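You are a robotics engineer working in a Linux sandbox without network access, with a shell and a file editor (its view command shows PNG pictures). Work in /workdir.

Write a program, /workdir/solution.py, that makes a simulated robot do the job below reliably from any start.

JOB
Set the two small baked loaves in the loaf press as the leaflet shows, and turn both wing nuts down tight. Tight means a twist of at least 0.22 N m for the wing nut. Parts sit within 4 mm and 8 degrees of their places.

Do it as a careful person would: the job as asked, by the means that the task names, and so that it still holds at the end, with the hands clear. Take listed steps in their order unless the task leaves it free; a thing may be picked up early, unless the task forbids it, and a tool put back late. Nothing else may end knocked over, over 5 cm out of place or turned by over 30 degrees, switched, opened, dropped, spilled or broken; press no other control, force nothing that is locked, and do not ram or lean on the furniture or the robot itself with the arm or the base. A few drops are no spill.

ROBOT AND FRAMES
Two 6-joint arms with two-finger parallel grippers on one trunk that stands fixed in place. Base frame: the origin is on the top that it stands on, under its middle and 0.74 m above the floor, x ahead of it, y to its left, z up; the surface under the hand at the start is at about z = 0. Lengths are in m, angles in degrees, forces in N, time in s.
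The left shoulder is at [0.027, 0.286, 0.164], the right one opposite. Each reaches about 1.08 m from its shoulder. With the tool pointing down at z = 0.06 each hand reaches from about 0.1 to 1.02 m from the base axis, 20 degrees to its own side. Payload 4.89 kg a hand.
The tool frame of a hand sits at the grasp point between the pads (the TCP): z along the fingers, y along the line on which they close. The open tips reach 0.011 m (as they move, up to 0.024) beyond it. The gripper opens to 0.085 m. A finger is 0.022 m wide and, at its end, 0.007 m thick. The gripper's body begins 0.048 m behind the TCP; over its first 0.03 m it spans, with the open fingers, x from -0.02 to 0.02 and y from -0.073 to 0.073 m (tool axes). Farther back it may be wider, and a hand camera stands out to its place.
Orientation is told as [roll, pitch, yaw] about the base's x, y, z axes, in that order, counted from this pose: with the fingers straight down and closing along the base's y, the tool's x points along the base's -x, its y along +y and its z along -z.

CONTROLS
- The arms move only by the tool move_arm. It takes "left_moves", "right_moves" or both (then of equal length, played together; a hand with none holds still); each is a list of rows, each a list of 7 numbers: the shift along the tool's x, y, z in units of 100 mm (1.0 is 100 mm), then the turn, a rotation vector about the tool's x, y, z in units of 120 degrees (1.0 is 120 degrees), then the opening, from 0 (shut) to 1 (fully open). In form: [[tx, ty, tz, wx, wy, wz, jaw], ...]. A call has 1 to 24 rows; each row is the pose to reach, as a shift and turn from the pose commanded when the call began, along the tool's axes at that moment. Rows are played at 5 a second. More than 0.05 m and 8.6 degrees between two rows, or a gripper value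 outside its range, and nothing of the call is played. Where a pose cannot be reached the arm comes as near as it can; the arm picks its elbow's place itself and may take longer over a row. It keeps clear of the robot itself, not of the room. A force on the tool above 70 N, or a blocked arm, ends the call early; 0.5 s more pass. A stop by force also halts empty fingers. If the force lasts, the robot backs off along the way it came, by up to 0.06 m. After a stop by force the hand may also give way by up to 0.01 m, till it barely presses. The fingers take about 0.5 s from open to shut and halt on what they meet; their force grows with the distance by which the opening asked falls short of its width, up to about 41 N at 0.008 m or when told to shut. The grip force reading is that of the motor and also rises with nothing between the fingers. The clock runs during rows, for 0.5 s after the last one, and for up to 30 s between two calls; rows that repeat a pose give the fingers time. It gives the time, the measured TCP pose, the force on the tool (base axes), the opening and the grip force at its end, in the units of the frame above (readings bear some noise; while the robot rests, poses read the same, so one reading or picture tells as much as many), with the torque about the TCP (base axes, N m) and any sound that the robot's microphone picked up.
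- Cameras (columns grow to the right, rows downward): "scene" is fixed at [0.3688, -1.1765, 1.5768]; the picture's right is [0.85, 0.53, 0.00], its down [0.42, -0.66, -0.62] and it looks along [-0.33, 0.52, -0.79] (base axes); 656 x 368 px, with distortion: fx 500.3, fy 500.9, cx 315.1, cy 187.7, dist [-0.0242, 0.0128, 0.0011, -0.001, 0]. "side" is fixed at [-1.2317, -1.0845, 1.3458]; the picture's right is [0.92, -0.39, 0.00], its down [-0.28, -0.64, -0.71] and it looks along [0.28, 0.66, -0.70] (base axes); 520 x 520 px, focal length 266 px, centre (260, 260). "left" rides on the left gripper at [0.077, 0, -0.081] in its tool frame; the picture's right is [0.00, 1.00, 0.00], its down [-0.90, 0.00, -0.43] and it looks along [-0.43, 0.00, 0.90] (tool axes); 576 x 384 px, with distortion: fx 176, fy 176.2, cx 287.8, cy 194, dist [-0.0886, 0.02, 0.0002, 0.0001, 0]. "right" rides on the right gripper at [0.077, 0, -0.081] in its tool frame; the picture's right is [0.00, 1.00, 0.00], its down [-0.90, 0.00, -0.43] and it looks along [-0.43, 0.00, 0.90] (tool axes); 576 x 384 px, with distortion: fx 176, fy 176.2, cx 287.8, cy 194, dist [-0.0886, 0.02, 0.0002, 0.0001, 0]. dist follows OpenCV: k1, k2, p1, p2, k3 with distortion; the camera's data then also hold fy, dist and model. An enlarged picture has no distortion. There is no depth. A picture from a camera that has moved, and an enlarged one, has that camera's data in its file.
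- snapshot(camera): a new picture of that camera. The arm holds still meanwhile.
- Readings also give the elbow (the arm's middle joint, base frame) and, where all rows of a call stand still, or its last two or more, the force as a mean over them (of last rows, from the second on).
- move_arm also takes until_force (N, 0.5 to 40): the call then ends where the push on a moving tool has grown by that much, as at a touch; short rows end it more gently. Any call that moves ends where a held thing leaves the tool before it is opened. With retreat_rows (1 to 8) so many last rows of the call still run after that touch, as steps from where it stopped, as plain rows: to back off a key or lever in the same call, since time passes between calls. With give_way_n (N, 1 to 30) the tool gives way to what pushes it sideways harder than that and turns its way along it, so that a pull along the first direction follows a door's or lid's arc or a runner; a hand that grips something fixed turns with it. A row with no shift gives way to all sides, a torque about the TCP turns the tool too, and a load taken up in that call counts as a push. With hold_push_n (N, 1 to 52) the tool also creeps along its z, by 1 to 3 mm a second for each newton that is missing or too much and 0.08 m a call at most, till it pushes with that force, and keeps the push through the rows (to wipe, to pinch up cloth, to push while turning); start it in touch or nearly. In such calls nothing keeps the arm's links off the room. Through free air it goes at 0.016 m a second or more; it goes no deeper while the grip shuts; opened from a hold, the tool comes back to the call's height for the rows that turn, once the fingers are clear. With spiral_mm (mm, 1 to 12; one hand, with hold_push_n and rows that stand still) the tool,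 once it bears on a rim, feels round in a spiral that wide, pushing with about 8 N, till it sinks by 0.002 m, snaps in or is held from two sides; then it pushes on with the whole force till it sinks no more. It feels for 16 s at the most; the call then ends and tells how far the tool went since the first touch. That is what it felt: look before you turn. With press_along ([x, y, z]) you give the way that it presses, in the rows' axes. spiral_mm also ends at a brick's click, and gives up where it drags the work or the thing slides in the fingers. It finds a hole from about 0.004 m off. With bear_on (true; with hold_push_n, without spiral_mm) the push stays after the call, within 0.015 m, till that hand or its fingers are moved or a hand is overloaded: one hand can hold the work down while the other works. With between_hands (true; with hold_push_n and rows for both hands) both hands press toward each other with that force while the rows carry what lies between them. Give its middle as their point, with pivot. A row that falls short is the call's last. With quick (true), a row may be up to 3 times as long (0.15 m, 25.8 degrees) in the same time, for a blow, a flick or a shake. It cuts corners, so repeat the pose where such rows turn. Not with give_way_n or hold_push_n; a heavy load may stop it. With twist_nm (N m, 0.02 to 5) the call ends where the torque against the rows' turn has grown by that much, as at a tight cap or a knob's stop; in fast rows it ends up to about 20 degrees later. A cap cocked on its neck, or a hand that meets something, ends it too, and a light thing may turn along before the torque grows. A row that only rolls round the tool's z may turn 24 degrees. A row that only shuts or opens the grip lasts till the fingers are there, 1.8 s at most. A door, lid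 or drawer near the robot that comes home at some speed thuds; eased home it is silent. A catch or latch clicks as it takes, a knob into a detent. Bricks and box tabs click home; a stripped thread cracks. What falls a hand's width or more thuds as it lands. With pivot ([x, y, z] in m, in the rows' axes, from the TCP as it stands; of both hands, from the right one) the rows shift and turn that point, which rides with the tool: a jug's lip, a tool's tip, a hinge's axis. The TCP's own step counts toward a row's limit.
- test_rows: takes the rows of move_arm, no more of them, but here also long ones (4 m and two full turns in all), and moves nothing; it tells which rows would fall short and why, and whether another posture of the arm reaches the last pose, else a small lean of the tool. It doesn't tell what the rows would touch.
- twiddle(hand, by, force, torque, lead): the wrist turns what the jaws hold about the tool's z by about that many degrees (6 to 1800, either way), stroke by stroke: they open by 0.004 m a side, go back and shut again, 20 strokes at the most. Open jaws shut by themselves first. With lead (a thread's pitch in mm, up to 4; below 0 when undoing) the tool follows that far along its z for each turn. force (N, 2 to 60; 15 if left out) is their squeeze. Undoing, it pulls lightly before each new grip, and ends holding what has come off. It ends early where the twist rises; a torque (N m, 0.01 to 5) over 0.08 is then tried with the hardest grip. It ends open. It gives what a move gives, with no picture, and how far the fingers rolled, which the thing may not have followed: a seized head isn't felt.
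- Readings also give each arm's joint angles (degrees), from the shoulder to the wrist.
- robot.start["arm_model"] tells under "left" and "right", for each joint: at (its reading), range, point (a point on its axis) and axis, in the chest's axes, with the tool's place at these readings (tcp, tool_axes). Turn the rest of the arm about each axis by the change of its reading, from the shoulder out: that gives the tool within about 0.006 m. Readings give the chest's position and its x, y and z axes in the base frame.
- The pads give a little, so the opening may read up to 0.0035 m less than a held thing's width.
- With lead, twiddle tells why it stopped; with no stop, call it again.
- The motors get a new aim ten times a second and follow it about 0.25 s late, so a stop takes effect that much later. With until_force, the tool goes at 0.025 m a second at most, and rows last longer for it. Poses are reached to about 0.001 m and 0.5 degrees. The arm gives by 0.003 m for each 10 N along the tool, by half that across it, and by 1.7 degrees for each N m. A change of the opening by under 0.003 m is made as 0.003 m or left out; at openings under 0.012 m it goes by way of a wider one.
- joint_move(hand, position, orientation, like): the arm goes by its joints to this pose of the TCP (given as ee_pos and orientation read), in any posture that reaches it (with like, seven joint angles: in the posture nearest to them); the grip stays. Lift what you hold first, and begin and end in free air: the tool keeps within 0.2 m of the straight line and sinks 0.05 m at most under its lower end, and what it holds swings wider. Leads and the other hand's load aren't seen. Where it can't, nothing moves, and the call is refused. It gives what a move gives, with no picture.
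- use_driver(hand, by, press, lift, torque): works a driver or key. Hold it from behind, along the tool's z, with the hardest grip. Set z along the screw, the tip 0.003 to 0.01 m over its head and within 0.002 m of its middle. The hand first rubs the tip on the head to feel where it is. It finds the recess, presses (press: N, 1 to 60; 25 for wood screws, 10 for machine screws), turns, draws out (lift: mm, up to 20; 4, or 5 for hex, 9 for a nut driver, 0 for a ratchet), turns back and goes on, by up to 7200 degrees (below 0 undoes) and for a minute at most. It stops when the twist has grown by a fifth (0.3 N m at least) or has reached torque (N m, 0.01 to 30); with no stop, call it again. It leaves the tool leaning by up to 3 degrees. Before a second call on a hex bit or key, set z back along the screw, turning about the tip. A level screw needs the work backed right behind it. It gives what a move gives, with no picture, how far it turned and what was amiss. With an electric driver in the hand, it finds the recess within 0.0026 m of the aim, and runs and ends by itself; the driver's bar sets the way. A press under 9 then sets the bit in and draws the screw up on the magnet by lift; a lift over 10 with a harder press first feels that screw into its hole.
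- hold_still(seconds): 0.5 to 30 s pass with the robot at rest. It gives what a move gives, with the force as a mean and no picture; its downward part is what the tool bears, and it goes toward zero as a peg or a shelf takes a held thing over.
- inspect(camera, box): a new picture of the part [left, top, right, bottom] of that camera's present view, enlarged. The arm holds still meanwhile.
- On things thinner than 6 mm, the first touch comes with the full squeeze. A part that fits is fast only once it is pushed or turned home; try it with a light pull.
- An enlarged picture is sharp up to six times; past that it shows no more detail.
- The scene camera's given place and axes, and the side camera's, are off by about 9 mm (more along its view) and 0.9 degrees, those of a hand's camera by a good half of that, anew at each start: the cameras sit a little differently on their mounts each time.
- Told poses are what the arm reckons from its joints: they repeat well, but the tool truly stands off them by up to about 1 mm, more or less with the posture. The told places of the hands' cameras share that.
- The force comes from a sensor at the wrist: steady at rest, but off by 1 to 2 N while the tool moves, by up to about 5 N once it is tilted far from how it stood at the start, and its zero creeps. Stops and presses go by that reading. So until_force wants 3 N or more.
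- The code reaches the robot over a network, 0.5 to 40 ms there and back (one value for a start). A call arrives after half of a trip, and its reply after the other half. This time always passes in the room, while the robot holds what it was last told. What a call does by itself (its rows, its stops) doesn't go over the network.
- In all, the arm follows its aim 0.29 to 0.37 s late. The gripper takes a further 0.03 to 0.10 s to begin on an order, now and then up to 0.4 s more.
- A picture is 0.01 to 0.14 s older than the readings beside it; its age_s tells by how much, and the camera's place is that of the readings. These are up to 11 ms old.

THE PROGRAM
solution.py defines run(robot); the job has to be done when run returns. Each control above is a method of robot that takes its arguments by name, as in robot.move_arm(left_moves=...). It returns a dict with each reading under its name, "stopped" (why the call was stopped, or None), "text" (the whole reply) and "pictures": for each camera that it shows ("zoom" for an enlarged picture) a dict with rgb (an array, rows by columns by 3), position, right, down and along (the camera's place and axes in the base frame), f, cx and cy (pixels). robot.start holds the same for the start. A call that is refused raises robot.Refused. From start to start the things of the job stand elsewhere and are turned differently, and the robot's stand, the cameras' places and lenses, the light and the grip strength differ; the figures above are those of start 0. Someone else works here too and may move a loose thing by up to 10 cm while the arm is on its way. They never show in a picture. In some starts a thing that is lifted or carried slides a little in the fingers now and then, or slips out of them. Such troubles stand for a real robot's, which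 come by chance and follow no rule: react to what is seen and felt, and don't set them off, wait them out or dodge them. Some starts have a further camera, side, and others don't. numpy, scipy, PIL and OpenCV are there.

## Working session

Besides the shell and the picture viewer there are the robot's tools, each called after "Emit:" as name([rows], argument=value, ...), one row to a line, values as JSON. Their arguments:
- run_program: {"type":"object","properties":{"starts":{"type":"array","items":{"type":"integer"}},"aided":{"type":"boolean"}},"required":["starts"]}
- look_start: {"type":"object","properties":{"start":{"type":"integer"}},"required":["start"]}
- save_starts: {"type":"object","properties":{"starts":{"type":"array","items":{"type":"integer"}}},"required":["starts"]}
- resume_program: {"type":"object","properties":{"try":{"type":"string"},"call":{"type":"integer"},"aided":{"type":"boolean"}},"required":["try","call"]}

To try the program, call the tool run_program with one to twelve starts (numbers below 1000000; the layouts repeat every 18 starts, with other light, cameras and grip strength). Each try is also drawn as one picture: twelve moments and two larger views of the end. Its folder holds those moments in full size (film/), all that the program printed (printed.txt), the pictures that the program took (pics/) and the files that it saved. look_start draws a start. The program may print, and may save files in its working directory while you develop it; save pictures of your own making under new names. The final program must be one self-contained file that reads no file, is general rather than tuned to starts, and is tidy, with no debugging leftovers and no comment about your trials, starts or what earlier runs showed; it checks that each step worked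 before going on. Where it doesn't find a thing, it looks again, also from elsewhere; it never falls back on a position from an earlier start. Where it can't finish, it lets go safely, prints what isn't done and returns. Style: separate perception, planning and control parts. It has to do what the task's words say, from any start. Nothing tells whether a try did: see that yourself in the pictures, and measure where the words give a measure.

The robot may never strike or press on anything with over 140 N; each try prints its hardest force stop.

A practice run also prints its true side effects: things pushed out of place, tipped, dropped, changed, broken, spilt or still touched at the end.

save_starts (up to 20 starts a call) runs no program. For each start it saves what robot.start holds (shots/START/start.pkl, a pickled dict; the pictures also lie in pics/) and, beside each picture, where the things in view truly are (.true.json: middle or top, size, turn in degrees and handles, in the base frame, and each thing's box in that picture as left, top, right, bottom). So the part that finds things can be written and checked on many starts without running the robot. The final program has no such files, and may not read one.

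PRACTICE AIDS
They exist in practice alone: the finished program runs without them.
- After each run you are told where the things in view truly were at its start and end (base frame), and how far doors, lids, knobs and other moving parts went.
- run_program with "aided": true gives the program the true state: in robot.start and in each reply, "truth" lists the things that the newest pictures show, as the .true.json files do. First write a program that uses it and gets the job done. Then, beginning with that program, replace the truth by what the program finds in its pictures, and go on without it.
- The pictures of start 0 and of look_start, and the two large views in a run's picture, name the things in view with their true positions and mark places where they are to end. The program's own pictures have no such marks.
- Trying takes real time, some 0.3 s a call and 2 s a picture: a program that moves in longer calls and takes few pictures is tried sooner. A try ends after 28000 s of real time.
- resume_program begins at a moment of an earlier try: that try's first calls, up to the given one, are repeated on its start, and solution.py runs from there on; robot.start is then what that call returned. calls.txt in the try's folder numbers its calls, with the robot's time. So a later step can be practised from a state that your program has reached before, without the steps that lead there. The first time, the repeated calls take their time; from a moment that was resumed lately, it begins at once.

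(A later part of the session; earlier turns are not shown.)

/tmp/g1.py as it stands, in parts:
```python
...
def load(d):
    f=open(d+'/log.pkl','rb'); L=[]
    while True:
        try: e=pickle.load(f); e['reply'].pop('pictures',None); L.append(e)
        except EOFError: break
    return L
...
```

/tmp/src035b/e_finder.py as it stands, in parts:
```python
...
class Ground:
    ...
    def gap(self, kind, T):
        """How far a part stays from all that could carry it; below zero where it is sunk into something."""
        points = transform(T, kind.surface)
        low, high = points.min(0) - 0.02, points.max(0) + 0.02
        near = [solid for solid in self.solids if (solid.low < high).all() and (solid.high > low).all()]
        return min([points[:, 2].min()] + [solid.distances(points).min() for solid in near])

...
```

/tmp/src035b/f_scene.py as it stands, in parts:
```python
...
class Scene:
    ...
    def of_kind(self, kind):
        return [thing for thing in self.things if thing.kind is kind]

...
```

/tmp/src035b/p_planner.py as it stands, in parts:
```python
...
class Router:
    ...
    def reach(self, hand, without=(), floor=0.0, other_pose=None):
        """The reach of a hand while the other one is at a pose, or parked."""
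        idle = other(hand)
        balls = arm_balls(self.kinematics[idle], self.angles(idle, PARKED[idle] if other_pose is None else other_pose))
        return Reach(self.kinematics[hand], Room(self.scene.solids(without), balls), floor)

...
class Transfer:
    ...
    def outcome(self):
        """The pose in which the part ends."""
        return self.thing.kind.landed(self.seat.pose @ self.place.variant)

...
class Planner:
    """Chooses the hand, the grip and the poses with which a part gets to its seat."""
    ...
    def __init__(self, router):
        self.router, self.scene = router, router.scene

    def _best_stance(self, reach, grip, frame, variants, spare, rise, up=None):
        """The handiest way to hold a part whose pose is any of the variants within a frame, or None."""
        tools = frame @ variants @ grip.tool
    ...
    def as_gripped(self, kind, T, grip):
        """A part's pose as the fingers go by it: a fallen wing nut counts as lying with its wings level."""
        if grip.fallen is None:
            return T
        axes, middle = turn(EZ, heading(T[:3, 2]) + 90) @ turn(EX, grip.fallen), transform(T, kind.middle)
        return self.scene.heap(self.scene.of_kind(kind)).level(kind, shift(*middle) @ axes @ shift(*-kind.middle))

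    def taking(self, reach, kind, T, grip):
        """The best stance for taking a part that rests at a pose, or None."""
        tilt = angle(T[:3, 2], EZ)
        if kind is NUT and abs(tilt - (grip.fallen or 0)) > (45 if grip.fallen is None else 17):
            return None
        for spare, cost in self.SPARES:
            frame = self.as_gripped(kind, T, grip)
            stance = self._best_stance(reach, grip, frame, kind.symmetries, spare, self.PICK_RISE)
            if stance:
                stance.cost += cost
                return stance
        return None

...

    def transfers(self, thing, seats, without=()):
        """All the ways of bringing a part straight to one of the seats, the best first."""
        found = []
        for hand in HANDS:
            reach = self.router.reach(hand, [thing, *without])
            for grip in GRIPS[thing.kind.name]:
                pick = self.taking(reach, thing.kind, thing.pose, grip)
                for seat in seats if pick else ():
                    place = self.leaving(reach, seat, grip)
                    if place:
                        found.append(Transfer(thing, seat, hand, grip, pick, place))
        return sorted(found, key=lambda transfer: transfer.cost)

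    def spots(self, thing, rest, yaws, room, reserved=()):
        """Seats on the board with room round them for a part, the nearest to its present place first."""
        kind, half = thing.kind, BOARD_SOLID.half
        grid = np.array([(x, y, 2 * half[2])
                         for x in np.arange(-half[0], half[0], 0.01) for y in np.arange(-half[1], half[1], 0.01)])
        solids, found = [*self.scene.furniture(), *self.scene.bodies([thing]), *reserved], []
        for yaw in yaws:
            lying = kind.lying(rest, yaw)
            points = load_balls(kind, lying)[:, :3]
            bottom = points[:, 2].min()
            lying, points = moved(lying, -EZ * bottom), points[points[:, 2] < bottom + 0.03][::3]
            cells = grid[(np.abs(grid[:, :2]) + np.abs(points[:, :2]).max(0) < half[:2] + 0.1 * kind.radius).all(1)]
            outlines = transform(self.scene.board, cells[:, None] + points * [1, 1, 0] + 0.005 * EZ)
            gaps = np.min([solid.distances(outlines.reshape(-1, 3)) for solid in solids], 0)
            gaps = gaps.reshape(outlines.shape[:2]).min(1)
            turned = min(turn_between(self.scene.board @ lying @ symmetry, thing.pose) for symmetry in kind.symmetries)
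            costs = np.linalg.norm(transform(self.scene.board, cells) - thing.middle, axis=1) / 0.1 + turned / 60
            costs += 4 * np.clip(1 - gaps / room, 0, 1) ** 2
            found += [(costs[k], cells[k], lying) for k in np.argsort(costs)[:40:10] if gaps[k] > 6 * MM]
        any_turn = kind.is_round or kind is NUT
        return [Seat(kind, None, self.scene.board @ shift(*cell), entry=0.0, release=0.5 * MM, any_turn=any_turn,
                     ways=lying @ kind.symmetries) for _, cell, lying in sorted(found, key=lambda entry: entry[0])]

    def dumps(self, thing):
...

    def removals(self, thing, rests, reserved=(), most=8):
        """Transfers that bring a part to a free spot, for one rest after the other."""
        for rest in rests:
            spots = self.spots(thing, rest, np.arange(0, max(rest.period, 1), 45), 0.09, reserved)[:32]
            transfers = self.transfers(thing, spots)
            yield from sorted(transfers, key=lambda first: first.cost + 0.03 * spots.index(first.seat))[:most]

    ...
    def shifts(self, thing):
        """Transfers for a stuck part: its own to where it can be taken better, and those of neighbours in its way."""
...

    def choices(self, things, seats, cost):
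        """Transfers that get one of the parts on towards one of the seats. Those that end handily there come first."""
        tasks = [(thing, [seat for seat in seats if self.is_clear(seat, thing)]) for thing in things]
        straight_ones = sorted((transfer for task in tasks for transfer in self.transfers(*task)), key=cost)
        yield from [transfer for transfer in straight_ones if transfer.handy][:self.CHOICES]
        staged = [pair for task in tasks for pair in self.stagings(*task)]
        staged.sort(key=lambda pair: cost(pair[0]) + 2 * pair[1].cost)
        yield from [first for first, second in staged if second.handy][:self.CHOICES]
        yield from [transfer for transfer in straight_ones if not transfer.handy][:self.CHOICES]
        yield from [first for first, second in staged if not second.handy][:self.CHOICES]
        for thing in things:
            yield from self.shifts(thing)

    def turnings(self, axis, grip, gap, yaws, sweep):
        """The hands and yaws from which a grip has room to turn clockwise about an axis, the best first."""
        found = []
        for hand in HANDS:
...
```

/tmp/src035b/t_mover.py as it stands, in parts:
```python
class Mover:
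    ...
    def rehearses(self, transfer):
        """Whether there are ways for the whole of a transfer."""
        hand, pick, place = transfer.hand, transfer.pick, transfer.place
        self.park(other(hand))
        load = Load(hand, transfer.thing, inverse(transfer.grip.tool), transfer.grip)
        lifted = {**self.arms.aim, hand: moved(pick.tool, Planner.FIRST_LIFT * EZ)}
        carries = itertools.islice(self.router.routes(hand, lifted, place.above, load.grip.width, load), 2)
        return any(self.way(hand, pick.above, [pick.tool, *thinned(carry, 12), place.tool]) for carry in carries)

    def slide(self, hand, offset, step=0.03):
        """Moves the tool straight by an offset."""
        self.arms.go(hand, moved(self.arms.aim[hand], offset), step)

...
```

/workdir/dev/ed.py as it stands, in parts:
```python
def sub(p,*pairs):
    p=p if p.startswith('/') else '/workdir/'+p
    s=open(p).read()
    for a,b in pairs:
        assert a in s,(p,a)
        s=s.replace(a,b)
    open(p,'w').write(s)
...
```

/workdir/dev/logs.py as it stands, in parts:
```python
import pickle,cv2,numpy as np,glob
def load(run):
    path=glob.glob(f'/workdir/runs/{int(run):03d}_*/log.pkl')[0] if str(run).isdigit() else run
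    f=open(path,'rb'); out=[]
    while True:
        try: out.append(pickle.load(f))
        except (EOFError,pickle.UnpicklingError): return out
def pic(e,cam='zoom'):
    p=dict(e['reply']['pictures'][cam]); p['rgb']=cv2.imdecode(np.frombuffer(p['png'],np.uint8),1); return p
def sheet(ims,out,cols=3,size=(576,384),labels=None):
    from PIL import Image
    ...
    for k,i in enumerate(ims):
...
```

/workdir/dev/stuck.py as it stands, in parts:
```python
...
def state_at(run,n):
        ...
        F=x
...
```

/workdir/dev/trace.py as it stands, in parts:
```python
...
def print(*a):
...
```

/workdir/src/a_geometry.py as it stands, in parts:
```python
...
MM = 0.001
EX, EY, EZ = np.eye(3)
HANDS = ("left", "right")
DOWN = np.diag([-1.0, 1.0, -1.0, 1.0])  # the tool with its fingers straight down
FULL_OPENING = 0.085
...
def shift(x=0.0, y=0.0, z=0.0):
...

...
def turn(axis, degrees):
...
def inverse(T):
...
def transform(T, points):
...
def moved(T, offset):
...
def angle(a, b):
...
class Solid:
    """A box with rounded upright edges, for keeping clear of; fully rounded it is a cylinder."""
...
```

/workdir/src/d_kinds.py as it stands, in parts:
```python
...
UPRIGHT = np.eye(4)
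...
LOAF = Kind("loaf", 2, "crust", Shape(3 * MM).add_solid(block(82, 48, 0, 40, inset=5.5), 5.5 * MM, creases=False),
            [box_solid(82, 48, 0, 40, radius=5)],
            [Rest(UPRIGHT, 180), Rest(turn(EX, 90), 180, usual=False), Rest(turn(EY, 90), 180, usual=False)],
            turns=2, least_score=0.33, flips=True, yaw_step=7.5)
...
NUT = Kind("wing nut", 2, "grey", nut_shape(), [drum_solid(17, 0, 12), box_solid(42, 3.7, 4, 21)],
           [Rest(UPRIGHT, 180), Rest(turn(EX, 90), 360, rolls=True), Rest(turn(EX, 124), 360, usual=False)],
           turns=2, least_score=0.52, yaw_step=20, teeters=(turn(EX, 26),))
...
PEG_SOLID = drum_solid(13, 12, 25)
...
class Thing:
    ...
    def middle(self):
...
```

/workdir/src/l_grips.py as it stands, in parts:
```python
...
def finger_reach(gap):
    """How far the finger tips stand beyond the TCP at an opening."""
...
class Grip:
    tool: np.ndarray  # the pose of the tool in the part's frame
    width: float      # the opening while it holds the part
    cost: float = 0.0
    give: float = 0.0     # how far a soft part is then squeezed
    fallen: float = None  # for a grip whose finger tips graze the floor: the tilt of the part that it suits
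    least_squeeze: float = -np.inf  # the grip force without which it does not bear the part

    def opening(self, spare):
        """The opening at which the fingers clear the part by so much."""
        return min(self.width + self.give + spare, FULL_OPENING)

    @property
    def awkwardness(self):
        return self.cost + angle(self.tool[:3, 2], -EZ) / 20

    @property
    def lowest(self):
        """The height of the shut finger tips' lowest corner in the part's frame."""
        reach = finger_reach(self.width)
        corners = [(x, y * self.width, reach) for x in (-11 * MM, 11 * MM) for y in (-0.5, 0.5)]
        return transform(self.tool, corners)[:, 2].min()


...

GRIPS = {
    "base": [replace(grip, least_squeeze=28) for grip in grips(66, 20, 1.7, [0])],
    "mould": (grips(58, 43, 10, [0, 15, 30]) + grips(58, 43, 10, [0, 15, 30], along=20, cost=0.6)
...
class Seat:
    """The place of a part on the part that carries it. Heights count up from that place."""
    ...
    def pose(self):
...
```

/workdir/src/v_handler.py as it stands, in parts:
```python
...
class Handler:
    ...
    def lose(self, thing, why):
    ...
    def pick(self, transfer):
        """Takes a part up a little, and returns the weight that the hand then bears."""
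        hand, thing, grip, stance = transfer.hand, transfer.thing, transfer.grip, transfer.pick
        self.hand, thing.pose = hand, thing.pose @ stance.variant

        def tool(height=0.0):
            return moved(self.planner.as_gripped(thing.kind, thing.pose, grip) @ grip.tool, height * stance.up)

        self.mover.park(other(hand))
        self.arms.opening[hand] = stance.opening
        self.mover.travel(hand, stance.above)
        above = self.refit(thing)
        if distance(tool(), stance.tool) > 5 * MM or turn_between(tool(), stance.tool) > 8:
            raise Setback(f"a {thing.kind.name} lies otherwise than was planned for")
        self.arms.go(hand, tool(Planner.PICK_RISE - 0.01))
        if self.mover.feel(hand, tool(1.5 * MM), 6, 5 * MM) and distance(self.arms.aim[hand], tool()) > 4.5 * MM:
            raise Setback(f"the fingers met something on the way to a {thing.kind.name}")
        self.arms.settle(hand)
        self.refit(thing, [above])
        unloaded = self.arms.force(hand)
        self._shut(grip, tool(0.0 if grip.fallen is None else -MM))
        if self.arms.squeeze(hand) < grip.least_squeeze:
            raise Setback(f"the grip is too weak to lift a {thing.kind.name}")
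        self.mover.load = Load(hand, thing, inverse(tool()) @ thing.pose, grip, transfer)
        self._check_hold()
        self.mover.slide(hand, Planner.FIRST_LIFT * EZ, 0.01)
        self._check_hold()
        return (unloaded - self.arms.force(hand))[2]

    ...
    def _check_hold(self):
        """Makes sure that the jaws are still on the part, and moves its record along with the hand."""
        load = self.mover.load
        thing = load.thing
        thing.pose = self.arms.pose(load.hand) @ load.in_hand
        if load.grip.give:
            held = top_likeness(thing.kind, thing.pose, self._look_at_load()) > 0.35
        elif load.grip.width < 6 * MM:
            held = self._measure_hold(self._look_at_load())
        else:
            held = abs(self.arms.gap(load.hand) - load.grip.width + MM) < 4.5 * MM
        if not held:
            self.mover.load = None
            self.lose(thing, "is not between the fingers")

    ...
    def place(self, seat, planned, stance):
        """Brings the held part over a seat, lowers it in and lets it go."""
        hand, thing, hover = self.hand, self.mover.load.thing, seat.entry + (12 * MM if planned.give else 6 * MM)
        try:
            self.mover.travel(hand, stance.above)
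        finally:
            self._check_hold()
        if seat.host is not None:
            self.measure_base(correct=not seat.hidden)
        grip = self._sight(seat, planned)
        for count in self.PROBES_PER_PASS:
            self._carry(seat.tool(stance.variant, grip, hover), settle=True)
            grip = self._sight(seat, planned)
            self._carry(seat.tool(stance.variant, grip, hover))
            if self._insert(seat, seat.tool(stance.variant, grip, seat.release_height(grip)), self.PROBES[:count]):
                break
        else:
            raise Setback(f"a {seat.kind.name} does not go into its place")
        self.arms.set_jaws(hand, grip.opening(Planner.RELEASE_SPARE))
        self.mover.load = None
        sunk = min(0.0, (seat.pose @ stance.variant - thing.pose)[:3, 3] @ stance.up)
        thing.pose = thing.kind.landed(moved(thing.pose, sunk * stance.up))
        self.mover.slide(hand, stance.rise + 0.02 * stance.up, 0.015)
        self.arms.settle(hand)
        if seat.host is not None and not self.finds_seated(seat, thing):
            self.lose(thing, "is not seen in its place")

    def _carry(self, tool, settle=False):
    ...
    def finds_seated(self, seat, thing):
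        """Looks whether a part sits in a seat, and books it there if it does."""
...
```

```bash
cd /workdir && cat src/d_kinds.py && sed -n 95,317p src/e_finder.py
```

```text
def box_solid(length, width, bottom, top, x=0.0, y=0.0, radius=0.0):
    middle, size = MM * np.array([x, y, (bottom + top) / 2]), MM * np.array([length, width, top - bottom])
    return Solid(shift(*middle), size / 2, radius * MM)


def drum_solid(diameter, bottom, top, x=0.0):
    return box_solid(diameter, diameter, bottom, top, x, radius=diameter / 2)


@dataclass
class Rest:
    """A way in which a part can lie on a level floor."""
    tip: np.ndarray         # its turn from upright
    period: float           # the turn about the vertical that brings it to the same look
    usual: bool = True
    rolls: bool = False     # whether it may also have rolled about its own z
    raised: float = 0.0     # the height of a holder under it

    @property
    def tilt(self):
        return angle(self.tip[:3, 2], EZ)


@dataclass
class Kind:
    name: str
    count: int
    material: str
    shape: Shape
    solids: list
    rests: list
    turns: int              # how many turns about its z leave it looking the same
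    least_score: float      # a right fit to a close view scores more than this
    flips: bool = False     # whether it is the same upside down
    yaw_step: float = 15.0  # how finely its turn has to be guessed before a fit
    walls: Shape = None     # if it is hollow
    colour_level: float = 0.7  # the share of its height at which its colour shows best from above
    teeters: tuple = ()     # tilts from which it falls upright, for standing it up with a less steep hand

    def __post_init__(self):
        corners = self.shape.corners
        self.middle = (corners.min(0) + corners.max(0)) / 2
        self.radius = np.linalg.norm(corners - self.middle, axis=1).max()
        self.skin = np.vstack([corners, self.shape.samples[:, :3]])
        spacing = np.clip(self.radius / 14, 2 * MM, 7 * MM)
        self.surface = sparse(np.vstack([self.skin, self.shape.face_points()]), spacing)
        masses = [solid.half.prod() for solid in self.solids]
        self.centre = np.average([solid.frame[:3, 3] for solid in self.solids], 0, masses)
        self.flip = shift(z=2 * self.middle[2]) @ turn(EX, 180)
        flips = [np.eye(4), self.flip][:1 + self.flips]
        self.symmetries = np.array([turn(EZ, 360 * k / self.turns) @ flip for flip in flips for k in range(self.turns)])

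    @property
    def is_round(self):
        return self.turns > 2

    @property
    def tint(self):
        """The material that tells it from the table, from which wooden parts differ only by being yellower."""
        return "yellow wood" if self.material == "wood" else self.material

    @property
    def landings(self):
        """The ways in which it may be let go on a level floor."""
        steady = [rest for rest in self.rests if rest.usual and not rest.raised]
        return steady + [Rest(tip, 360) for tip in self.teeters]

    def landed(self, T):
        """The pose in which it comes to rest when it is let go on a level floor."""
        if not any(5 < angle(T[:3, 2], EZ) < angle(tip[:3, 2], EZ) + 10 for tip in self.teeters):
            return T
        points = transform(T, self.skin)
        pivot = points[points[:, 2].argmin()]
        return shift(*pivot) @ aligning(T[:3, 2], EZ) @ shift(*-pivot) @ T

    def is_alike(self, A, B):
        """Whether it looks about the same in two poses."""
        return any(distance(A, T) < 4 * MM and turn_between(A, T) < 10 for T in B @ self.symmetries)

    def lying(self, rest, yaw):
        """Its pose in a rest with its middle at the origin."""
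        return turn(EZ, yaw) @ rest.tip @ shift(*-self.middle)


UPRIGHT = np.eye(4)
BASE = Kind("base", 1, "blue", base_shape(),
            [box_solid(290, 100, 0, SEAT_Z)] + [box_solid(*ridge) for ridge in RIDGES]
            + [drum_solid(*size, x) for x in (-STUD_X, STUD_X)
               for size in ((15, SEAT_Z, SHOULDER_Z), (8, SHOULDER_Z, STUD_TOP_Z))],
            [Rest(UPRIGHT, 180)], turns=2, least_score=0.38, yaw_step=3)
BAR = Kind("bar", 1, "wood", bar_shape(), [box_solid(284, 32, 0, 14)],
           [Rest(UPRIGHT, 180), Rest(turn(EX, 90), 180, usual=False)],
           turns=2, least_score=0.55, flips=True, yaw_step=2)
MOULD = Kind("mould", 2, "grey", mould_shape(),
             [box_solid(92, 3, 0, 54, y=y) for y in (-27.5, 27.5)]
             + [box_solid(3, 58, 0, 54, x=x) for x in (-44.5, 44.5)] + [box_solid(92, 58, 0, 3)],
             [Rest(UPRIGHT, 180), Rest(turn(EX, 180), 180, usual=False)]
             + [Rest(turn(axis, tip), 180, usual=False) for axis in (EX, EY) for tip in (-90, 90)],
             turns=2, least_score=0.38, yaw_step=7.5, walls=mould_walls(), colour_level=1)
PLATE = Kind("plate", 2, "grey", plate_shape(), [box_solid(83, 49, 0, 8), drum_solid(16, 8, 29)],
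             [Rest(UPRIGHT, 180), Rest(turn(EX, 131), 360, usual=False), Rest(turn(EY, 149), 360, usual=False),
              Rest(turn(EX, 180), 180, usual=False)],
             turns=2, least_score=0.4, yaw_step=7.5, teeters=(turn(EX, 50), turn(EY, 60)))
LOAF = Kind("loaf", 2, "crust", Shape(3 * MM).add_solid(block(82, 48, 0, 40, inset=5.5), 5.5 * MM, creases=False),
            [box_solid(82, 48, 0, 40, radius=5)],
            [Rest(UPRIGHT, 180), Rest(turn(EX, 90), 180, usual=False), Rest(turn(EY, 90), 180, usual=False)],
            turns=2, least_score=0.33, flips=True, yaw_step=7.5)
SPACER = Kind("spacer", 2, "wood", tube_shape(32, 17.3, 30, 2.5 * MM), [drum_solid(32, 0, 30)],
              [Rest(UPRIGHT, 0), Rest(turn(EX, 90), 180, rolls=True)],
              turns=24, least_score=0.5, flips=True, yaw_step=22.5)
WASHER = Kind("washer", 2, "grey", tube_shape(24, 8.8, 4, 2 * MM), [drum_solid(24, 0, 4)],
              [Rest(UPRIGHT, 0, raised=8 * MM), Rest(UPRIGHT, 0)], turns=24, least_score=0.5, flips=True)
NUT = Kind("wing nut", 2, "grey", nut_shape(), [drum_solid(17, 0, 12), box_solid(42, 3.7, 4, 21)],
           [Rest(UPRIGHT, 180), Rest(turn(EX, 90), 360, rolls=True), Rest(turn(EX, 124), 360, usual=False)],
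           turns=2, least_score=0.52, yaw_step=20, teeters=(turn(EX, 26),))
KINDS = (BASE, BAR, MOULD, PLATE, LOAF, SPACER, WASHER, NUT)

BOARD_SHAPE = Shape(12 * MM).add_solid(block(680, 310, 0, 12, inset=1), 1 * MM, creases=False)
BOARD_SOLID = box_solid(680, 310, 0, 12)
PEG_SOLID = drum_solid(13, 12, 25)
LEAFLET_SHAPE = Shape(12 * MM).add_solid(block(420, 326, -0.5, 0.5, y=163), creases=False)
LEAFLET_SOLID = box_solid(424, 332, -150, 4, y=163)
LEAFLET_BEHIND_BOARD = shift(y=0.164) @ turn(EX, 54)
WALL_SOLID = box_solid(3000, 400, 0, 1200, y=200)  # with the window sill that stands out from it
WALL_BEHIND_BOARD = shift(y=0.36)


@dataclass(eq=False)
class Thing:
    kind: Kind
    pose: np.ndarray = None  # where it is, or was last seen
    lost: bool = False
    placed: bool = False
    refuted: tuple = ()      # poses in which a close look has not shown it

    @property
    def middle(self):
        return transform(self.pose, self.kind.middle)

    def resting_belief(self):
        """How far a closer look may correct the pose of the part where it rests."""
        if abs(self.pose[2, 2]) > 0.9995:
            return belief([3 * MM, 3 * MM, 0.15 * MM], [FIXED, FIXED, 20])
        if abs(self.pose[2, 2]) < 0.03:
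            return resting_belief(self.pose, True, any(rest.rolls for rest in self.kind.rests), 3 * MM)
        return belief([3 * MM, 3 * MM, 0.4 * MM], [1.5, 1.5, 5])

    def solids(self):
        return [solid.at(self.pose) for solid in self.kind.solids]

class Ground:
    """The table top and solids on it, on which parts come to rest."""
    TIPPINGS = [np.array([np.eye(3)] + [turn(axis, step)[:3, :3] for axis in ring(2000, 0, sides=24)])
                for step in (8, 8, 8, 8, 4, 2, 1)]

    def __init__(self, solids):
        self.solids = solids

    def heights(self, points):
        """The height of the topmost surface at the place of each point."""
        heights = np.zeros(points.shape[:-1])
        for solid in self.solids:
            near = ((points[..., :2] > solid.low[:2]) & (points[..., :2] < solid.high[:2])).all(-1)
            if near.any():
                heights[near] = np.maximum(heights[near], solid.tops(points[near]))
        return heights

    def gap(self, kind, T):
        """How far a part stays from all that could carry it; below zero where it is sunk into something."""
        points = transform(T, kind.surface)
        low, high = points.min(0) - 0.02, points.max(0) + 0.02
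        near = [solid for solid in self.solids if (solid.low < high).all() and (solid.high > low).all()]
        return min([points[:, 2].min()] + [solid.distances(points).min() for solid in near])

    def level(self, kind, T):
        """The pose of a part that is set down, without tipping, on what is under its middle."""
        return moved(T, EZ * (self.heights(transform(T, [kind.middle]))[0] - transform(T, kind.skin)[:, 2].min()))

    def resting(self, kind, T):
        """The poses in which a part may come to rest at a place: level, and tipped over whatever is uneven there."""
        poses, centre = [self.level(kind, T)], transform(T, kind.centre)
        plan = Plan(square(centre, 1.5 * kind.radius + 0.02), max(1.5 * MM, kind.radius / 60))
        relief, points = ndimage.maximum_filter(self.heights(plan.points(0)), 2), transform(T, kind.surface)
        if np.ptp(relief[plan.cells(points + 5 * MM * unit(points - centre))]) < MM:
            return poses
        for pivot in centre + np.vstack([0 * EZ, ring(min(kind.radius / 3 / MM, 16), 0, sides=6)]):
            R = np.eye(3)
            for tippings in self.TIPPINGS:
                tipped = pivot * [1, 1, 0] + (points - pivot) @ (tippings @ R).swapaxes(1, 2)
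                lifts = (relief[plan.cells(tipped)] - tipped[..., 2]).max(1)
                R = tippings[(lifts + 1e-6 * np.sign(np.arange(len(lifts)))).argmin()] @ R
            settled = pose(R, (*pivot[:2], lifts.min())) @ shift(*-pivot) @ T
            if all(turn_between(settled, known) > 5 or distance(settled, known) > 4 * MM for known in poses):
                poses.append(settled)
        return poses


def find_bar(views, board, region):
    """Roughly the pose of the bar, by the streak of wood that it makes on the board; or None."""
    plan, height = Plan(region, 3 * MM), 2 * BOARD_SOLID.half[2]
    on_board = ndimage.binary_erosion(Ground([BOARD_SOLID.at(board)]).heights(plan.points(0)), iterations=6)
    wood = on_board * sum(plan.material(views, name, height + 0.01) for name in ("wood", "crust"))
    guesses = [shift(z=height) @ turn(EZ, yaw) for yaw in np.arange(0, 180, BAR.yaw_step)]
    responses = np.array([cv2.filter2D(wood, -1, plan.stencil(BAR.shape, T, 8 * MM)) for T in guesses])
    best, *peak = np.unravel_index(responses.argmax(), responses.shape)
    return moved(guesses[best], plan.points(0)[tuple(peak)]) if responses.max() > 0.3 else None


def colour_contrast(kind, T, views):
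    """How much more of the part's material its silhouette holds than a band round it."""
    contrasts, weights = [], []
    for view in views:
        pixels, depth = view.project(transform(T, kind.shape.corners))
        band = 4 * MM * view.f / depth.mean()
        low, high = (np.clip(end, 0, view.size).astype(int) for end in (pixels.min(0) - band, pixels.max(0) + band + 2))
        if (high - low).min() > 4:
            window = np.s_[low[1]:high[1], low[0]:high[0]]
            inside, shown = view.silhouette(kind.shape, T, low, high - low), view.open_pixels()[window]
            likely = view.material(kind.tint)[window]
            within, around = likely[shown & (inside > 0)], likely[shown & band_round(inside, band)]
            if len(around) > 20 and len(within) > 0.3 * inside.sum() > 0:
                contrasts.append(within.mean() - around.mean())
                weights.append(len(within) * (depth.mean() / view.f) ** 2)  # the area in sight
    return float(np.average(contrasts, weights=weights)) if contrasts else 0.0


def top_likeness(kind, T, view):
    """How well the colours on top of an upright part, a little inside its outline, suit its material."""
    body = kind.shape.pieces[0]
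    outline = body[ConvexHull(body[:, :2]).vertices, :2]
    band = 0.75 * np.linspace(outline, np.roll(outline, 1, 0), 8, endpoint=False).reshape(-1, 2)
    probes = transform(T, np.c_[band, np.full(len(band), body[:, 2].max())])
    probes = probes[view.sees(probes)]
    return float(sample(view.material(kind.material), view.project(probes)[0][None]).mean()) if len(probes) else 0.0


def resting_belief(T, level, rolls=False, spread=8 * MM):
    """What is known beforehand of a part that rests at about a pose."""
    rise, tilt = (0.15 * MM, 0.15) if level else (4 * MM, 7)
    hold = belief([spread, spread, rise], [tilt, tilt, 20])
    if rolls and level:
        axis = T[:3, 2]
        hold[3:, 3:] = belief(1, [0.7, 15, 20], pose(np.c_[unit(np.cross(axis, EZ)), axis, EZ]))[3:, 3:]
    return hold


def hollowness(walls, T, views):
    """Above zero where the edges inside a hollow part are seen, and below zero where they ought to be but are not."""
    matches = [EdgeMatch(view, walls, T, 3 * MM) for view in views]
    support = sum((match.pull(T, 1.2 * MM)[4] - 0.25).sum() for match in matches if match.count)
    return support / (len(views) * len(walls.samples))


def judged(kind, fit, views):
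    """A fit whose score also counts what is seen within its silhouette."""
    if fit.score == 0:
        return fit
    inner = 0.0 if kind.walls is None else hollowness(kind.walls, fit.pose, views)
    colour = min(1.0, colour_contrast(kind, fit.pose, views) / 0.8)
    return replace(fit, score=(0.6 * fit.score + 0.4 * colour + 0.7 * inner) * min(1.0, 0.5 + fit.seen))


class Finder:
    """Searches views of a region for the parts of one kind: first by colour and footprint, then by their edges."""
    HOPELESS_SCORE, GOOD_SCORE, SURE_SCORE = 0.3, 0.45, 0.68
    LEAST_CONTRAST = 0.12

    def __init__(self, kind, views, region, scene):
        self.kind, self.views, self.region, self.scene = kind, views, region, scene
        self.floor, self.heap, self.world = scene.floor(), scene.heap(), Ground(scene.solids())
        self.alike = [thing for thing in scene.known() if thing.kind.material == kind.material]
        self.least_score = self.HOPELESS_SCORE if kind is BASE else self.GOOD_SCORE  # much of the base may be covered

    def find(self, count):
        """The poses of up to count parts besides the known ones, the surest first."""
        usual, unusual = ([rest for rest in self.kind.rests if rest.usual == usual] for usual in (True, False))
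        piled = [rest for rest in self.kind.rests if not rest.raised]
        fits = []
        stages = ((usual, self.floor, self.alike), (unusual, self.floor, self.alike), (piled, self.heap, ()))
        for rests, ground, besides in stages:
            places = itertools.islice(self._places(rests, ground, besides), count + 4)
            while len(self._apart(fits, self.SURE_SCORE)) < count and rests and (guesses := next(places, None)):
                fits.append(self._best_fit(guesses, ground))
        return self._apart(fits, self.least_score)[:count]

    def misses(self, thing):
        """Whether the views show the place of a known part, and the part is not there."""
        (x, y, _), views = thing.middle, self._showing(thing.middle)
        if not (views and self.region[0] < x < self.region[1] and self.region[2] < y < self.region[3]):
            return False
        fit = self.scene.fitted(thing, views, thing.pose, 4 * MM, thing.resting_belief())
        return fit.seen > 0.3 and judged(self.kind, fit, views).score < self.least_score

    def _showing(self, point):
        """The views in which nothing but other parts may hide a point."""
        for view in self.views:
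            view.blockers = []
        return [view for view in self.views if view.sees(point[None])[0]]

    def _apart(self, fits, least_score):
        """The poses of the good fits, the best first, without those in the place of a known part or a better fit."""
        middles, poses = [thing.middle for thing in self.scene.known() if thing.kind is self.kind], []
        for fit in sorted(fits, key=lambda fit: -fit.score):
            middle = transform(fit.pose, self.kind.middle)
            nearest = min((np.hypot(*(middle - taken)[:2]) for taken in middles), default=np.inf)
            if fit.score > least_score and nearest > min(0.6 * self.kind.radius, 0.03):
                middles.append(middle)
                poses.append(fit.pose)
        return poses

    def _places(self, rests, ground, besides):
        """For one place after the other, the likeliest first: the (rest, pose) guesses that suit the colours there."""
        kind = self.kind
        plan = Plan(self.region, 3 * MM if kind.radius > 0.04 else 1.5 * MM)
        relief, guesses, responses = ground.heights(plan.points(0)), [], []
        for rest in rests:
            height = np.ptp(transform(rest.tip, kind.shape.pieces[0])[:, 2])
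            likely = plan.material(self.views, kind.tint, relief + rest.raised + kind.colour_level * height, besides)
            for yaw in np.arange(0, max(rest.period, 1), kind.yaw_step):
                guesses.append((rest, kind.lying(rest, yaw)))
                responses.append(cv2.filter2D(likely, -1, plan.stencil(kind.shape, guesses[-1][1], 8 * MM)))
        responses = np.array(responses)
        peaks = lone_peaks(responses.max(0), 1.6 * kind.radius / plan.step)
        peaks *= Ground(self.scene.furniture()).heights(plan.points(0)) == 0
        while peaks.max() > self.LEAST_CONTRAST:
            peak = np.unravel_index(peaks.argmax(), peaks.shape)
            gaps = np.hypot(plan.x - plan.x[peak], plan.y - plan.y[peak])
            near = gaps < 8 * MM
            local, x, y = responses[:, near], plan.x[near], plan.y[near]
            order = np.argsort(-local.max(1))
            if kind.radius > 0.04:
                order = [k for rest in rests for k in [k for k in order if guesses[k][0] is rest][:3]]
            yield [(guesses[k][0], shift(x[local[k].argmax()], y[local[k].argmax()]) @ guesses[k][1]) for k in order]
            peaks[gaps < min(1.2 * kind.radius, 0.05)] = 0

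    def _best_fit(self, guesses, ground):
        """The best fit from the guesses at one place; a doubtful one is tried again from all round it."""
        views = self._showing(transform(ground.level(self.kind, guesses[0][1]), self.kind.middle)) or self.views
        tried = sorted(((self._rested_fit(rest, guess, ground, views), rest, guess) for rest, guess in guesses),
                       key=lambda entry: entry[0].score)
        best = tried[-1][0]
        for _, rest, guess in {id(entry[1]): entry for entry in tried}.values():
            for way in ring(16, 0, sides=6):
                if self.HOPELESS_SCORE < best.score < self.SURE_SCORE:
                    again = self._rested_fit(rest, moved(guess, way), ground, views)
                    best = max(best, again, key=lambda fit: fit.score)
        if self.kind.walls:  # a hollow part has the same outline with its opening at the other end
            turned = best.pose @ self.kind.flip
            if hollowness(self.kind.walls, turned, views) > hollowness(self.kind.walls, best.pose, views) + 0.04:
                return replace(best, pose=turned)
        return best

    def _rested_fit(self, rest, guess, ground, views):
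        fits = []
        for T in ground.resting(self.kind, guess):
            level = turn_between(T, guess) < 0.5
            hold = resting_belief(T, level, rest.rolls)
            fit = fit_shape(self.kind.shape, moved(T, EZ * rest.raised), views, 6 * MM, hold)
            if fit.score > self.HOPELESS_SCORE and not level:
                fit = fit_shape(self.kind.shape, fit.pose, views, 5 * MM, hold)
            fit = judged(self.kind, fit, views)
            fits.append(replace(fit, score=fit.score - self._doubt(rest, fit.pose)))
        return max(fits, key=lambda fit: fit.score)

    def _doubt(self, rest, T):
        """What speaks against a pose: it is rare, unsupported or refuted, or a known part has its colour there."""
        explained = any(Ground(thing.solids()).heights(transform(T, [self.kind.middle])).any() for thing in self.alike)
        unsupported = 0.0 if rest.raised else np.clip(abs(self.world.gap(self.kind, T)) / MM - 2.5, 0, 10)
        refutations = sum(self.kind.is_alike(T, refuted)
                          for thing in self.scene.of_kind(self.kind) for refuted in thing.refuted)
        untouched = all(thing.pose is None for thing in self.scene.of_kind(self.kind))
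        return (0.12 if untouched else 0.04) * (not rest.usual) + 0.04 * unsupported + 0.08 * (explained + refutations)
```

```bash
cd /workdir && cat dev/sv.py | head -40; cat dev/rec.py; cat dev/build.py; cat dev/dumpfind.py; cat dev/forcedrag.py
```

```text
exec(open('/workdir/dev/dv.py').read())
import json,time
def truth_of(start):
    out={}
    for c in ('scene','left','right','side'):
        try:
            for t in json.load(open(f'/workdir/shots/{start%18}/pics/000_{c}.true.json'))['things']: out[(t['name'],round(t['centre'][0],2),round(t['centre'][1],2))]=t
        except FileNotFoundError: pass
    return list(out.values())
class FakeRobot: pass
def load_views(path):
    L=load(path); r=FakeRobot(); st=dict(L[0]['reply']); st['pictures']={c:pic(L[0],c) for c in st['pictures']}; r.start=st
    arms=Arms(r); C={h:HandCamera(arms,h) for h in HANDS}; out=[]
    for s in shots(L):
        if s['hand'] not in HANDS: continue
        p=s['pic']; c=C[s['hand']]; tool=pose(c._told_axes(p)@c.told_axes.T,s['ee'][:3,3])
        v=View(p['rgb'],p['f'],(p['cx']-.5,p['cy']-.5),tool,c.mount); v.gap,v.hand,v.tag,v.n=s['gap'],s['hand'],s['tag'],s['n']; v.blockers=[(hand_shape(v.gap),tool)]; out.append(v)
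    return out,C,L
def survey_of(start):
    V,C,L=load_views(glob.glob(f'/workdir/runs/008_start{start}/log.pkl')[0])
    S=[v for v in V if v.tag=='survey']; sv=[]
    for k in range(0,len(S),4):
        w=stitched(S[k:k+4]); w.hand=S[k].hand; w.blockers=S[k].blockers; sv.append(w)
    return sv,[v for v in V if v.tag=='cal'],C
STARTS=[18,19,20,21,22,23,24,25,26,30,31,33]
def top(view,z=0.012,res=1e-3,ext=(0.03,0.66,-0.48,0.54)):
    X,Y=np.meshgrid(np.arange(ext[1],ext[0],-res),np.arange(ext[3],ext[2],-res),indexing='ij')
    px=view.project(np.stack([X,Y,X*0+z],-1))[0]; im=sample(view.rgb,px); im[~view.covers(px)]=0; return im
class Recorder:
    """dev only: logs every call and reply to log.pkl (pictures as PNG bytes)"""
    def __init__(s,robot):
        s._r=robot; s.start=robot.start; s.Refused=robot.Refused; s.f=open('log.pkl','wb'); s.tag=None; s.n=0; s.truth=[]; s.last={}; s.truths=[]
        s._put('start',{},robot.start)
    def _put(s,name,kw,r):
        import pickle,cv2
        q={k:v for k,v in r.items() if k!='pictures'}
        if r.get('pictures'): s.truth=r.get('truth') or []; s.truths.append(s.truth)
        s.text=r.get('text','')
        if 't' in r: s.last=q
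        q['pictures']={c:{**{k:v for k,v in p.items() if k!='rgb'},'png':cv2.imencode('.png',p['rgb'])[1].tobytes()} for c,p in r.get('pictures',{}).items()}
        pickle.dump(dict(name=name,kw=kw,reply=q,tag=s.tag,n=s.n),s.f); s.f.flush(); s.n+=1
    def __getattr__(s,name):
        def call(**kw):
            r=getattr(s._r,name)(**kw); s._put(name,kw,r); return r
        return call
"""build.py [extra.py ...]: solution.py = src/* (+ recorder and extras for dev)"""
import glob,sys,re
s=''.join(open(f).read() for f in sorted(glob.glob('/workdir/src/[a-z]_*.py')))
s=re.sub(r'\n{4,}','\n\n\n',s)
if len(sys.argv)>1:
    s+='\n\n'+open('/workdir/dev/rec.py').read()
    for f in sys.argv[1:]: s+='\n\n'+open(f).read()
open('/workdir/solution.py','w').write(s); compile(s,'solution.py','exec'); print(s.count('\n'),'lines')
def _dump_find(s,things,views,region):
    import pickle
    V=[dict(png=cv2.imencode('.png',v.rgb)[1].tobytes(),f=v.f,centre=v.centre,tool=v.tool,camera=v.camera,filled=np.packbits(v.filled),green=v.green,
            screens=[(dict(sh.__dict__),T) for sh,T in v.screens]) for v in views]
    sc=s.scene; who=sys._getframe(2).f_code.co_name
    with open(_FINDS[0],'ab') as f:
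        pickle.dump(dict(n=_R[0].n,who=who,views=V,region=region,board=sc.board,leaflet=sc.leaflet,pegs=[p.frame for p in sc.pegs],
            things=[(t.kind.name,t.pose,t.lost,t.placed,t in things) for t in sc.things],truths=list(_R[0].truths)[-(16 if who!='search' else 8) if who!='survey' else 0:]),f)
_FINDS=['finds.pkl']
wrap(Surveyor,'_find_lost',before=_dump_find)
for _g in GRIPS["base"]: _g.least_squeeze=100
_steps=Job._steps
Job._steps=lambda s:_steps(s)[:2]
wrap(Handler,'drag',after=lambda s,r,d:note('  dragged',d.thing.middle*1e3,true_err(BASE,d.thing.pose)))
wrap(Arms,'play',after=lambda s,r,h,p,**k:sys._getframe(2).f_code.co_name=='drag' and note('  play',r,'F',s.force(h),'tq',s.torque(h),'gap',round(s.gap(h)*1e3,1)))
```

```bash
cd /workdir && cp -r src /tmp/src037 && python3 - <<'E'
exec(open('dev/ed.py').read())
sub('src/l_grips.py',
 ("""    least_squeeze: float = -np.inf  # the grip force without which it does not bear the part
""","""    least_squeeze: float = -np.inf  # the grip force without which it does not bear the part
    rough: bool = False   # whether the part may turn in the jaws as they shut
"""),
 ("""GRIPS = {
""",'''def pinches(kind, T):
    """Rough grips from all round a part as it lies, for getting it out of a tight place."""
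    points, centre = transform(T, kind.surface), transform(T, kind.centre)
    for yaw, lean, aside in itertools.product(range(0, 360, 15), range(-60, 61, 20), range(-12, 13, 4)):
        frame = shift(*centre) @ turn(EZ, yaw) @ turn(EY, lean) @ DOWN @ shift(x=aside * MM)
        local = transform(inverse(frame), points)
        x, y, z = np.abs(local[:, 0]), local[:, 1], local[:, 2]
        to_floor = (points[:, 2].min() + MM + 11 * MM * abs(frame[2, 0]) - frame[2, 3]) / frame[2, 2]
        depth = min(to_floor, 10 * MM, z[x < 13 * MM].min() + 25 * MM)
        swept, held = y[(x < 13 * MM) & (z < depth + 2 * MM)], local[(x < 9 * MM) & (z < depth - MM)]
        if len(held) == 0 or np.ptp(held[:, 1]) < 8 * MM or np.ptp(swept) > FULL_OPENING - 6 * MM:
            continue
        left, right = (held[side * held[:, 1] > (side * held[:, 1]).max() - MM, ::2] for side in (-1, 1))
        skew = np.linalg.norm(left[:, None] - right, axis=-1).min() / np.ptp(held[:, 1])
        tool = frame @ shift(y=(swept.min() + swept.max()) / 2, z=depth - finger_reach(np.ptp(swept)))
        cost = 8 + 4 * skew + abs(aside) / 8 + abs(lean) / 60 - depth / (5 * MM) + np.ptp(swept) / (40 * MM)
        yield Grip(inverse(T) @ tool, np.ptp(swept), cost, rough=True)


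GRIPS = {
'''))
sub('src/p_planner.py',
 ("""        self.router, self.scene = router, router.scene

    def _best""","""        self.router, self.scene = router, router.scene
        self.dice = np.random.default_rng(0)

    def _best"""),
 ("""        tilt = angle(T[:3, 2], EZ)
        if kind is NUT and abs(tilt - (grip.fallen or 0)) > (45 if grip.fallen is None else 17):
            return None
        for spare, cost in self.SPARES:
            frame = self.as_gripped(kind, T, grip)
            stance = self._best_stance(reach, grip, frame, kind.symmetries, spare, self.PICK_RISE)
""","""        variants, up = kind.symmetries, None
        if grip.rough:
            variants, up = UPRIGHT[None], -(T @ grip.tool)[:3, 2]
        elif kind is NUT and abs(angle(T[:3, 2], EZ) - (grip.fallen or 0)) > (45 if grip.fallen is None else 17):
            return None
        for spare, cost in self.SPARES:
            stance = self._best_stance(reach, grip, self.as_gripped(kind, T, grip), variants, spare, self.PICK_RISE, up)
"""),
 ("def transfers(self, thing, seats, without=()):","def transfers(self, thing, seats, without=(), holds=None):"),
 ("            for grip in GRIPS[thing.kind.name]:\n                pick","            for grip in holds or GRIPS[thing.kind.name]:\n                pick"),
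 ("""        any_turn = kind.is_round or kind is NUT
        return [Seat(kind, None, self.scene.board @ shift(*cell), entry=0.0, release=0.5 * MM, any_turn=any_turn,
                     ways=lying @ kind.symmetries) for _, cell, lying in sorted(found, key=lambda entry: entry[0])]
""","""        firm = kind is not NUT  # pressed to the floor, a wing nut may spring out of the jaws
        return [Seat(kind, None, self.scene.board @ shift(*cell), 0.0, release=(0.5 if firm else 2.5) * MM, firm=firm,
                     any_turn=kind.is_round or kind is NUT, ways=lying @ kind.symmetries)
                for _, cell, lying in sorted(found, key=lambda entry: entry[0])]
"""),
 ("def removals(self, thing, rests, reserved=(), most=8):","def removals(self, thing, rests, reserved=(), most=8, holds=None):"),
 ("transfers = self.transfers(thing, spots)\n","transfers = self.transfers(thing, spots, holds=holds)\n"),
 ("""    def choices(self""",'''    def extractions(self, thing):
        """Transfers that take a stuck part to a free spot with some rough grip, and not always with the same."""
        reaches = [self.router.reach(hand, [thing]) for hand in HANDS]
        holds = [replace(grip, cost=grip.cost + self.dice.random()) for grip in pinches(thing.kind, thing.pose)]
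        possible = (grip for grip in sorted(holds, key=lambda grip: grip.cost)
                    if any(self.taking(reach, thing.kind, thing.pose, grip) for reach in reaches))
        while batch := list(itertools.islice(possible, self.CHOICES)):
            yield from self.removals(thing, thing.kind.landings, holds=batch)

    def choices(self'''),
 ("""        for thing in things:
            yield from self.shifts(thing)
""","""        for thing in things:
            yield from self.shifts(thing)
        for thing in things:
            if thing.kind is not LOAF:
                yield from itertools.islice(self.extractions(thing), 3 * self.CHOICES)
"""))
sub('src/t_mover.py',("moved(pick.tool, Planner.FIRST_LIFT * EZ)","moved(pick.tool, Planner.FIRST_LIFT * pick.up)"))
sub('src/v_handler.py',
 ("self.mover.slide(hand, Planner.FIRST_LIFT * EZ, 0.01)","self.mover.slide(hand, Planner.FIRST_LIFT * stance.up, 0.01)"),
 ("""        elif load.grip.width < 6 * MM:
""","""        elif load.grip.rough:
            held = self.arms.gap(load.hand) > 2 * MM
        elif load.grip.width < 6 * MM:
"""),
 ("""        hand, thing, hover = self.hand, self.mover.load.thing, seat.entry + (12 * MM if planned.give else 6 * MM)
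""","""        hand, thing = self.hand, self.mover.load.thing
        hover = seat.entry + (12 * MM if planned.give or planned.rough else 6 * MM)
"""),
 ("""        if seat.host is not None and not self.finds_seated(seat, thing):
            self.lose(thing, "is not seen in its place")
""","""        if planned.rough:
            self.scene.lose(thing)
        elif seat.host is not None and not self.finds_seated(seat, thing):
            self.lose(thing, "is not seen in its place")
"""))
E
cat dev/dv.py | head -20
cat > /tmp/t1.py <<'E'
exec(open('/workdir/dev/stuck.py').read())
np.set_printoptions(precision=1,suppress=True)
job=state_at('037_start163',900); S=job.scene; P=job.planner
nut=min(S.of_kind(NUT),key=lambda t:t.middle[2]); print(nut.middle*1e3,nut.pose[:3,:3].round(2).tolist())
for t in S.things: t.placed=t is not nut
t0=time.time(); G=list(pinches(NUT,nut.pose)); print(len(G),time.time()-t0)
for tr in itertools.islice(P.extractions(nut),12):
    T=tr.pick.tool; print(tr.hand,round(tr.grip.cost,1),round(tr.pick.cost,1),round(tr.place.cost,1),'w',round(tr.grip.width*1e3),'z',T[:3,2].round(2).tolist(),'y',T[:3,1].round(2).tolist(),'tilt',round(angle(tr.place.tool[:3,2],-EZ)),round(angle(tr.outcome[:3,2],EZ)),job.mover.rehearses(tr) if 1 else '',round(time.time()-t0,1))
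E
python3 /tmp/t1.py
```

```text
import sys; sys.path.insert(0,'/workdir/dev')
import glob
for _f in sorted(glob.glob('/workdir/src/[a-z]_*.py')): exec(compile(open(_f).read(),_f,'exec'))
from logs import *
np.set_printoptions(precision=4,suppress=True,linewidth=200)
R0=np.diag([-1.,1,-1])
def rpy2R(o): return Rotation.from_euler('xyz',o,degrees=True).as_matrix()@R0
def told(p):
    u,_,v=np.linalg.svd(np.array([p['right'],p['down'],p['along']]).T); return pose(u@v,p['position'])
def shots(L):
    prev=L[0]['reply']; out=[]
    for e in L:
        if 'left_ee_pos' in e['reply']: prev=e['reply']
        if e['name']=='inspect':
            p=pic(e); h=e['kw']['camera']
            out.append(dict(n=e['n'],tag=e['tag'],hand=h,pic=p,told=told(p),ee=pose(rpy2R(prev[h+'_orientation']),prev[h+'_ee_pos']) if h in('left','right') else None,gap=prev.get(h+'_finger_gap'),truth=e['reply'].get('truth'),box=e['kw']['box']))
    return out
def draw(view,items,scale=1,crop=None):
    im=cv2.resize(view.rgb,None,fx=scale,fy=scale,interpolation=cv2.INTER_CUBIC)
    for k,(shape,T) in enumerate(items):Traceback (most recent call last):
  File "/tmp/t1.py", line 4, in <module>
    nut=min(S.of_kind(NUT),key=lambda t:t.middle[2]); print(nut.middle*1e3,nut.pose[:3,:3].round(2).tolist())
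  File "/tmp/t1.py", line 4, in <lambda>
    nut=min(S.of_kind(NUT),key=lambda t:t.middle[2]); print(nut.middle*1e3,nut.pose[:3,:3].round(2).tolist())
                                        ^^^^^^^^
  File "/workdir/src/d_kinds.py", line 140, in middle
    return transform(self.pose, self.kind.middle)
  File "/workdir/src/a_geometry.py", line 72, in transform
    return np.asarray(points) @ T[:3, :3].T + T[:3, 3]
                                ~^^^^^^^^
TypeError: 'NoneType' object is not subscriptable
```

```bash
cd /workdir && sed -i "s/state_at('037_start163',900)/state_at('037_start163',1030)/" /tmp/t1.py && python3 /tmp/t1.py 2>&1 | tail -15
```

```text
Traceback (most recent call last):
  File "/tmp/t1.py", line 4, in <module>
    nut=min(S.of_kind(NUT),key=lambda t:t.middle[2]); print(nut.middle*1e3,nut.pose[:3,:3].round(2).tolist())
  File "/tmp/t1.py", line 4, in <lambda>
    nut=min(S.of_kind(NUT),key=lambda t:t.middle[2]); print(nut.middle*1e3,nut.pose[:3,:3].round(2).tolist())
                                        ^^^^^^^^
  File "/workdir/src/d_kinds.py", line 140, in middle
    return transform(self.pose, self.kind.middle)
  File "/workdir/src/a_geometry.py", line 72, in transform
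    return np.asarray(points) @ T[:3, :3].T + T[:3, 3]
                                ~^^^^^^^^
TypeError: 'NoneType' object is not subscriptable
```

```bash
cd /workdir && cat >> dev/stuck.py <<'E'
def state_at_find(run,n):
    """as state_at, with the parts as the last search up to call n had them"""
    job=state_at(run,n); f=open(f'/workdir/runs/{run}/finds.pkl','rb'); F=None
    while True:
        try: x=pickle.load(f)
        except Exception: break
        if x['n']>n: break
        F=x
    for t,(k,T,lost,placed,_) in zip(job.scene.things,F['things']): t.pose,t.lost,t.placed=T,T is None,placed
    job.scene.pegs=[Solid(p,PEG_SOLID.half,PEG_SOLID.radius) for p in F['pegs']]
    return job
E
sed -i "s/state_at('037_start163',1030)/state_at_find('037_start163',1064)/" /tmp/t1.py && python3 /tmp/t1.py 2>&1 | tail -15
```

```text
  File "/workdir/src/t_mover.py", line 39, in rehearses
    self.park(other(hand))
    ~~~~~~~~~^^^^^^^^^^^^^
  File "/workdir/src/t_mover.py", line 34, in park
    self.travel(hand, PARKED[hand])
    ~~~~~~~~~~~^^^^^^^^^^^^^^^^^^^^
  File "/workdir/src/t_mover.py", line 27, in travel
    stopped = self.arms.play(hand, path)
  File "/workdir/src/s_arms.py", line 49, in play
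    stopped, done = self._call(hand, rows, options), len(rows)
                    ~~~~~~~~~~^^^^^^^^^^^^^^^^^^^^^
  File "/workdir/src/s_arms.py", line 69, in _call
    self.reading = self.robot.move_arm(**self._rows(hand, path), **options)
                   ^^^^^^^^^^^^^^^^^^^
AttributeError: 'FakeRobot' object has no attribute 'move_arm'
```

```bash
cd /workdir && sed -i "s/^for t in S.things: t.placed=t is not nut/job.arms.aim=dict(PARKED)/" /tmp/t1.py && python3 /tmp/t1.py 2>&1 | tail -15
```

```text
[338.4  -2.9  25.3] [[0.83, 0.53, 0.16], [0.13, 0.1, -0.99], [-0.54, 0.84, 0.01]]
1094 0.15935873985290527
left 9.9 0.6 0.3 w 23 z [-0.33, -0.09, -0.94] y [-0.26, 0.97, -0.0] tilt 13 90 True 18.0
right 9.9 0.6 0.3 w 23 z [-0.33, -0.09, -0.94] y [-0.26, 0.97, -0.0] tilt 13 90 True 18.1
right 9.9 0.6 0.3 w 23 z [-0.33, -0.09, -0.94] y [-0.26, 0.97, -0.0] tilt 13 90 True 18.2
left 9.9 0.6 0.3 w 23 z [-0.33, -0.09, -0.94] y [-0.26, 0.97, -0.0] tilt 13 90 True 18.3
left 9.9 0.6 0.3 w 23 z [-0.33, -0.09, -0.94] y [-0.26, 0.97, -0.0] tilt 13 90 True 18.4
right 9.9 0.6 0.3 w 23 z [-0.33, -0.09, -0.94] y [-0.26, 0.97, -0.0] tilt 13 90 True 18.5
left 9.8 0.7 0.3 w 23 z [-0.33, -0.09, -0.94] y [0.26, -0.97, 0.0] tilt 13 90 True 18.6
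right 9.9 0.6 0.3 w 23 z [-0.33, -0.09, -0.94] y [-0.26, 0.97, -0.0] tilt 13 90 True 18.7
left 10.7 0.4 0.3 w 23 z [-0.33, -0.09, -0.94] y [-0.26, 0.97, -0.0] tilt 13 90 True 36.0
right 10.7 0.4 0.3 w 23 z [-0.33, -0.09, -0.94] y [-0.26, 0.97, -0.0] tilt 13 90 True 36.1
right 10.7 0.4 0.3 w 23 z [-0.33, -0.09, -0.94] y [-0.26, 0.97, -0.0] tilt 13 90 True 36.2
left 10.7 0.4 0.3 w 23 z [-0.33, -0.09, -0.94] y [-0.26, 0.97, -0.0] tilt 13 90 True 36.3
```

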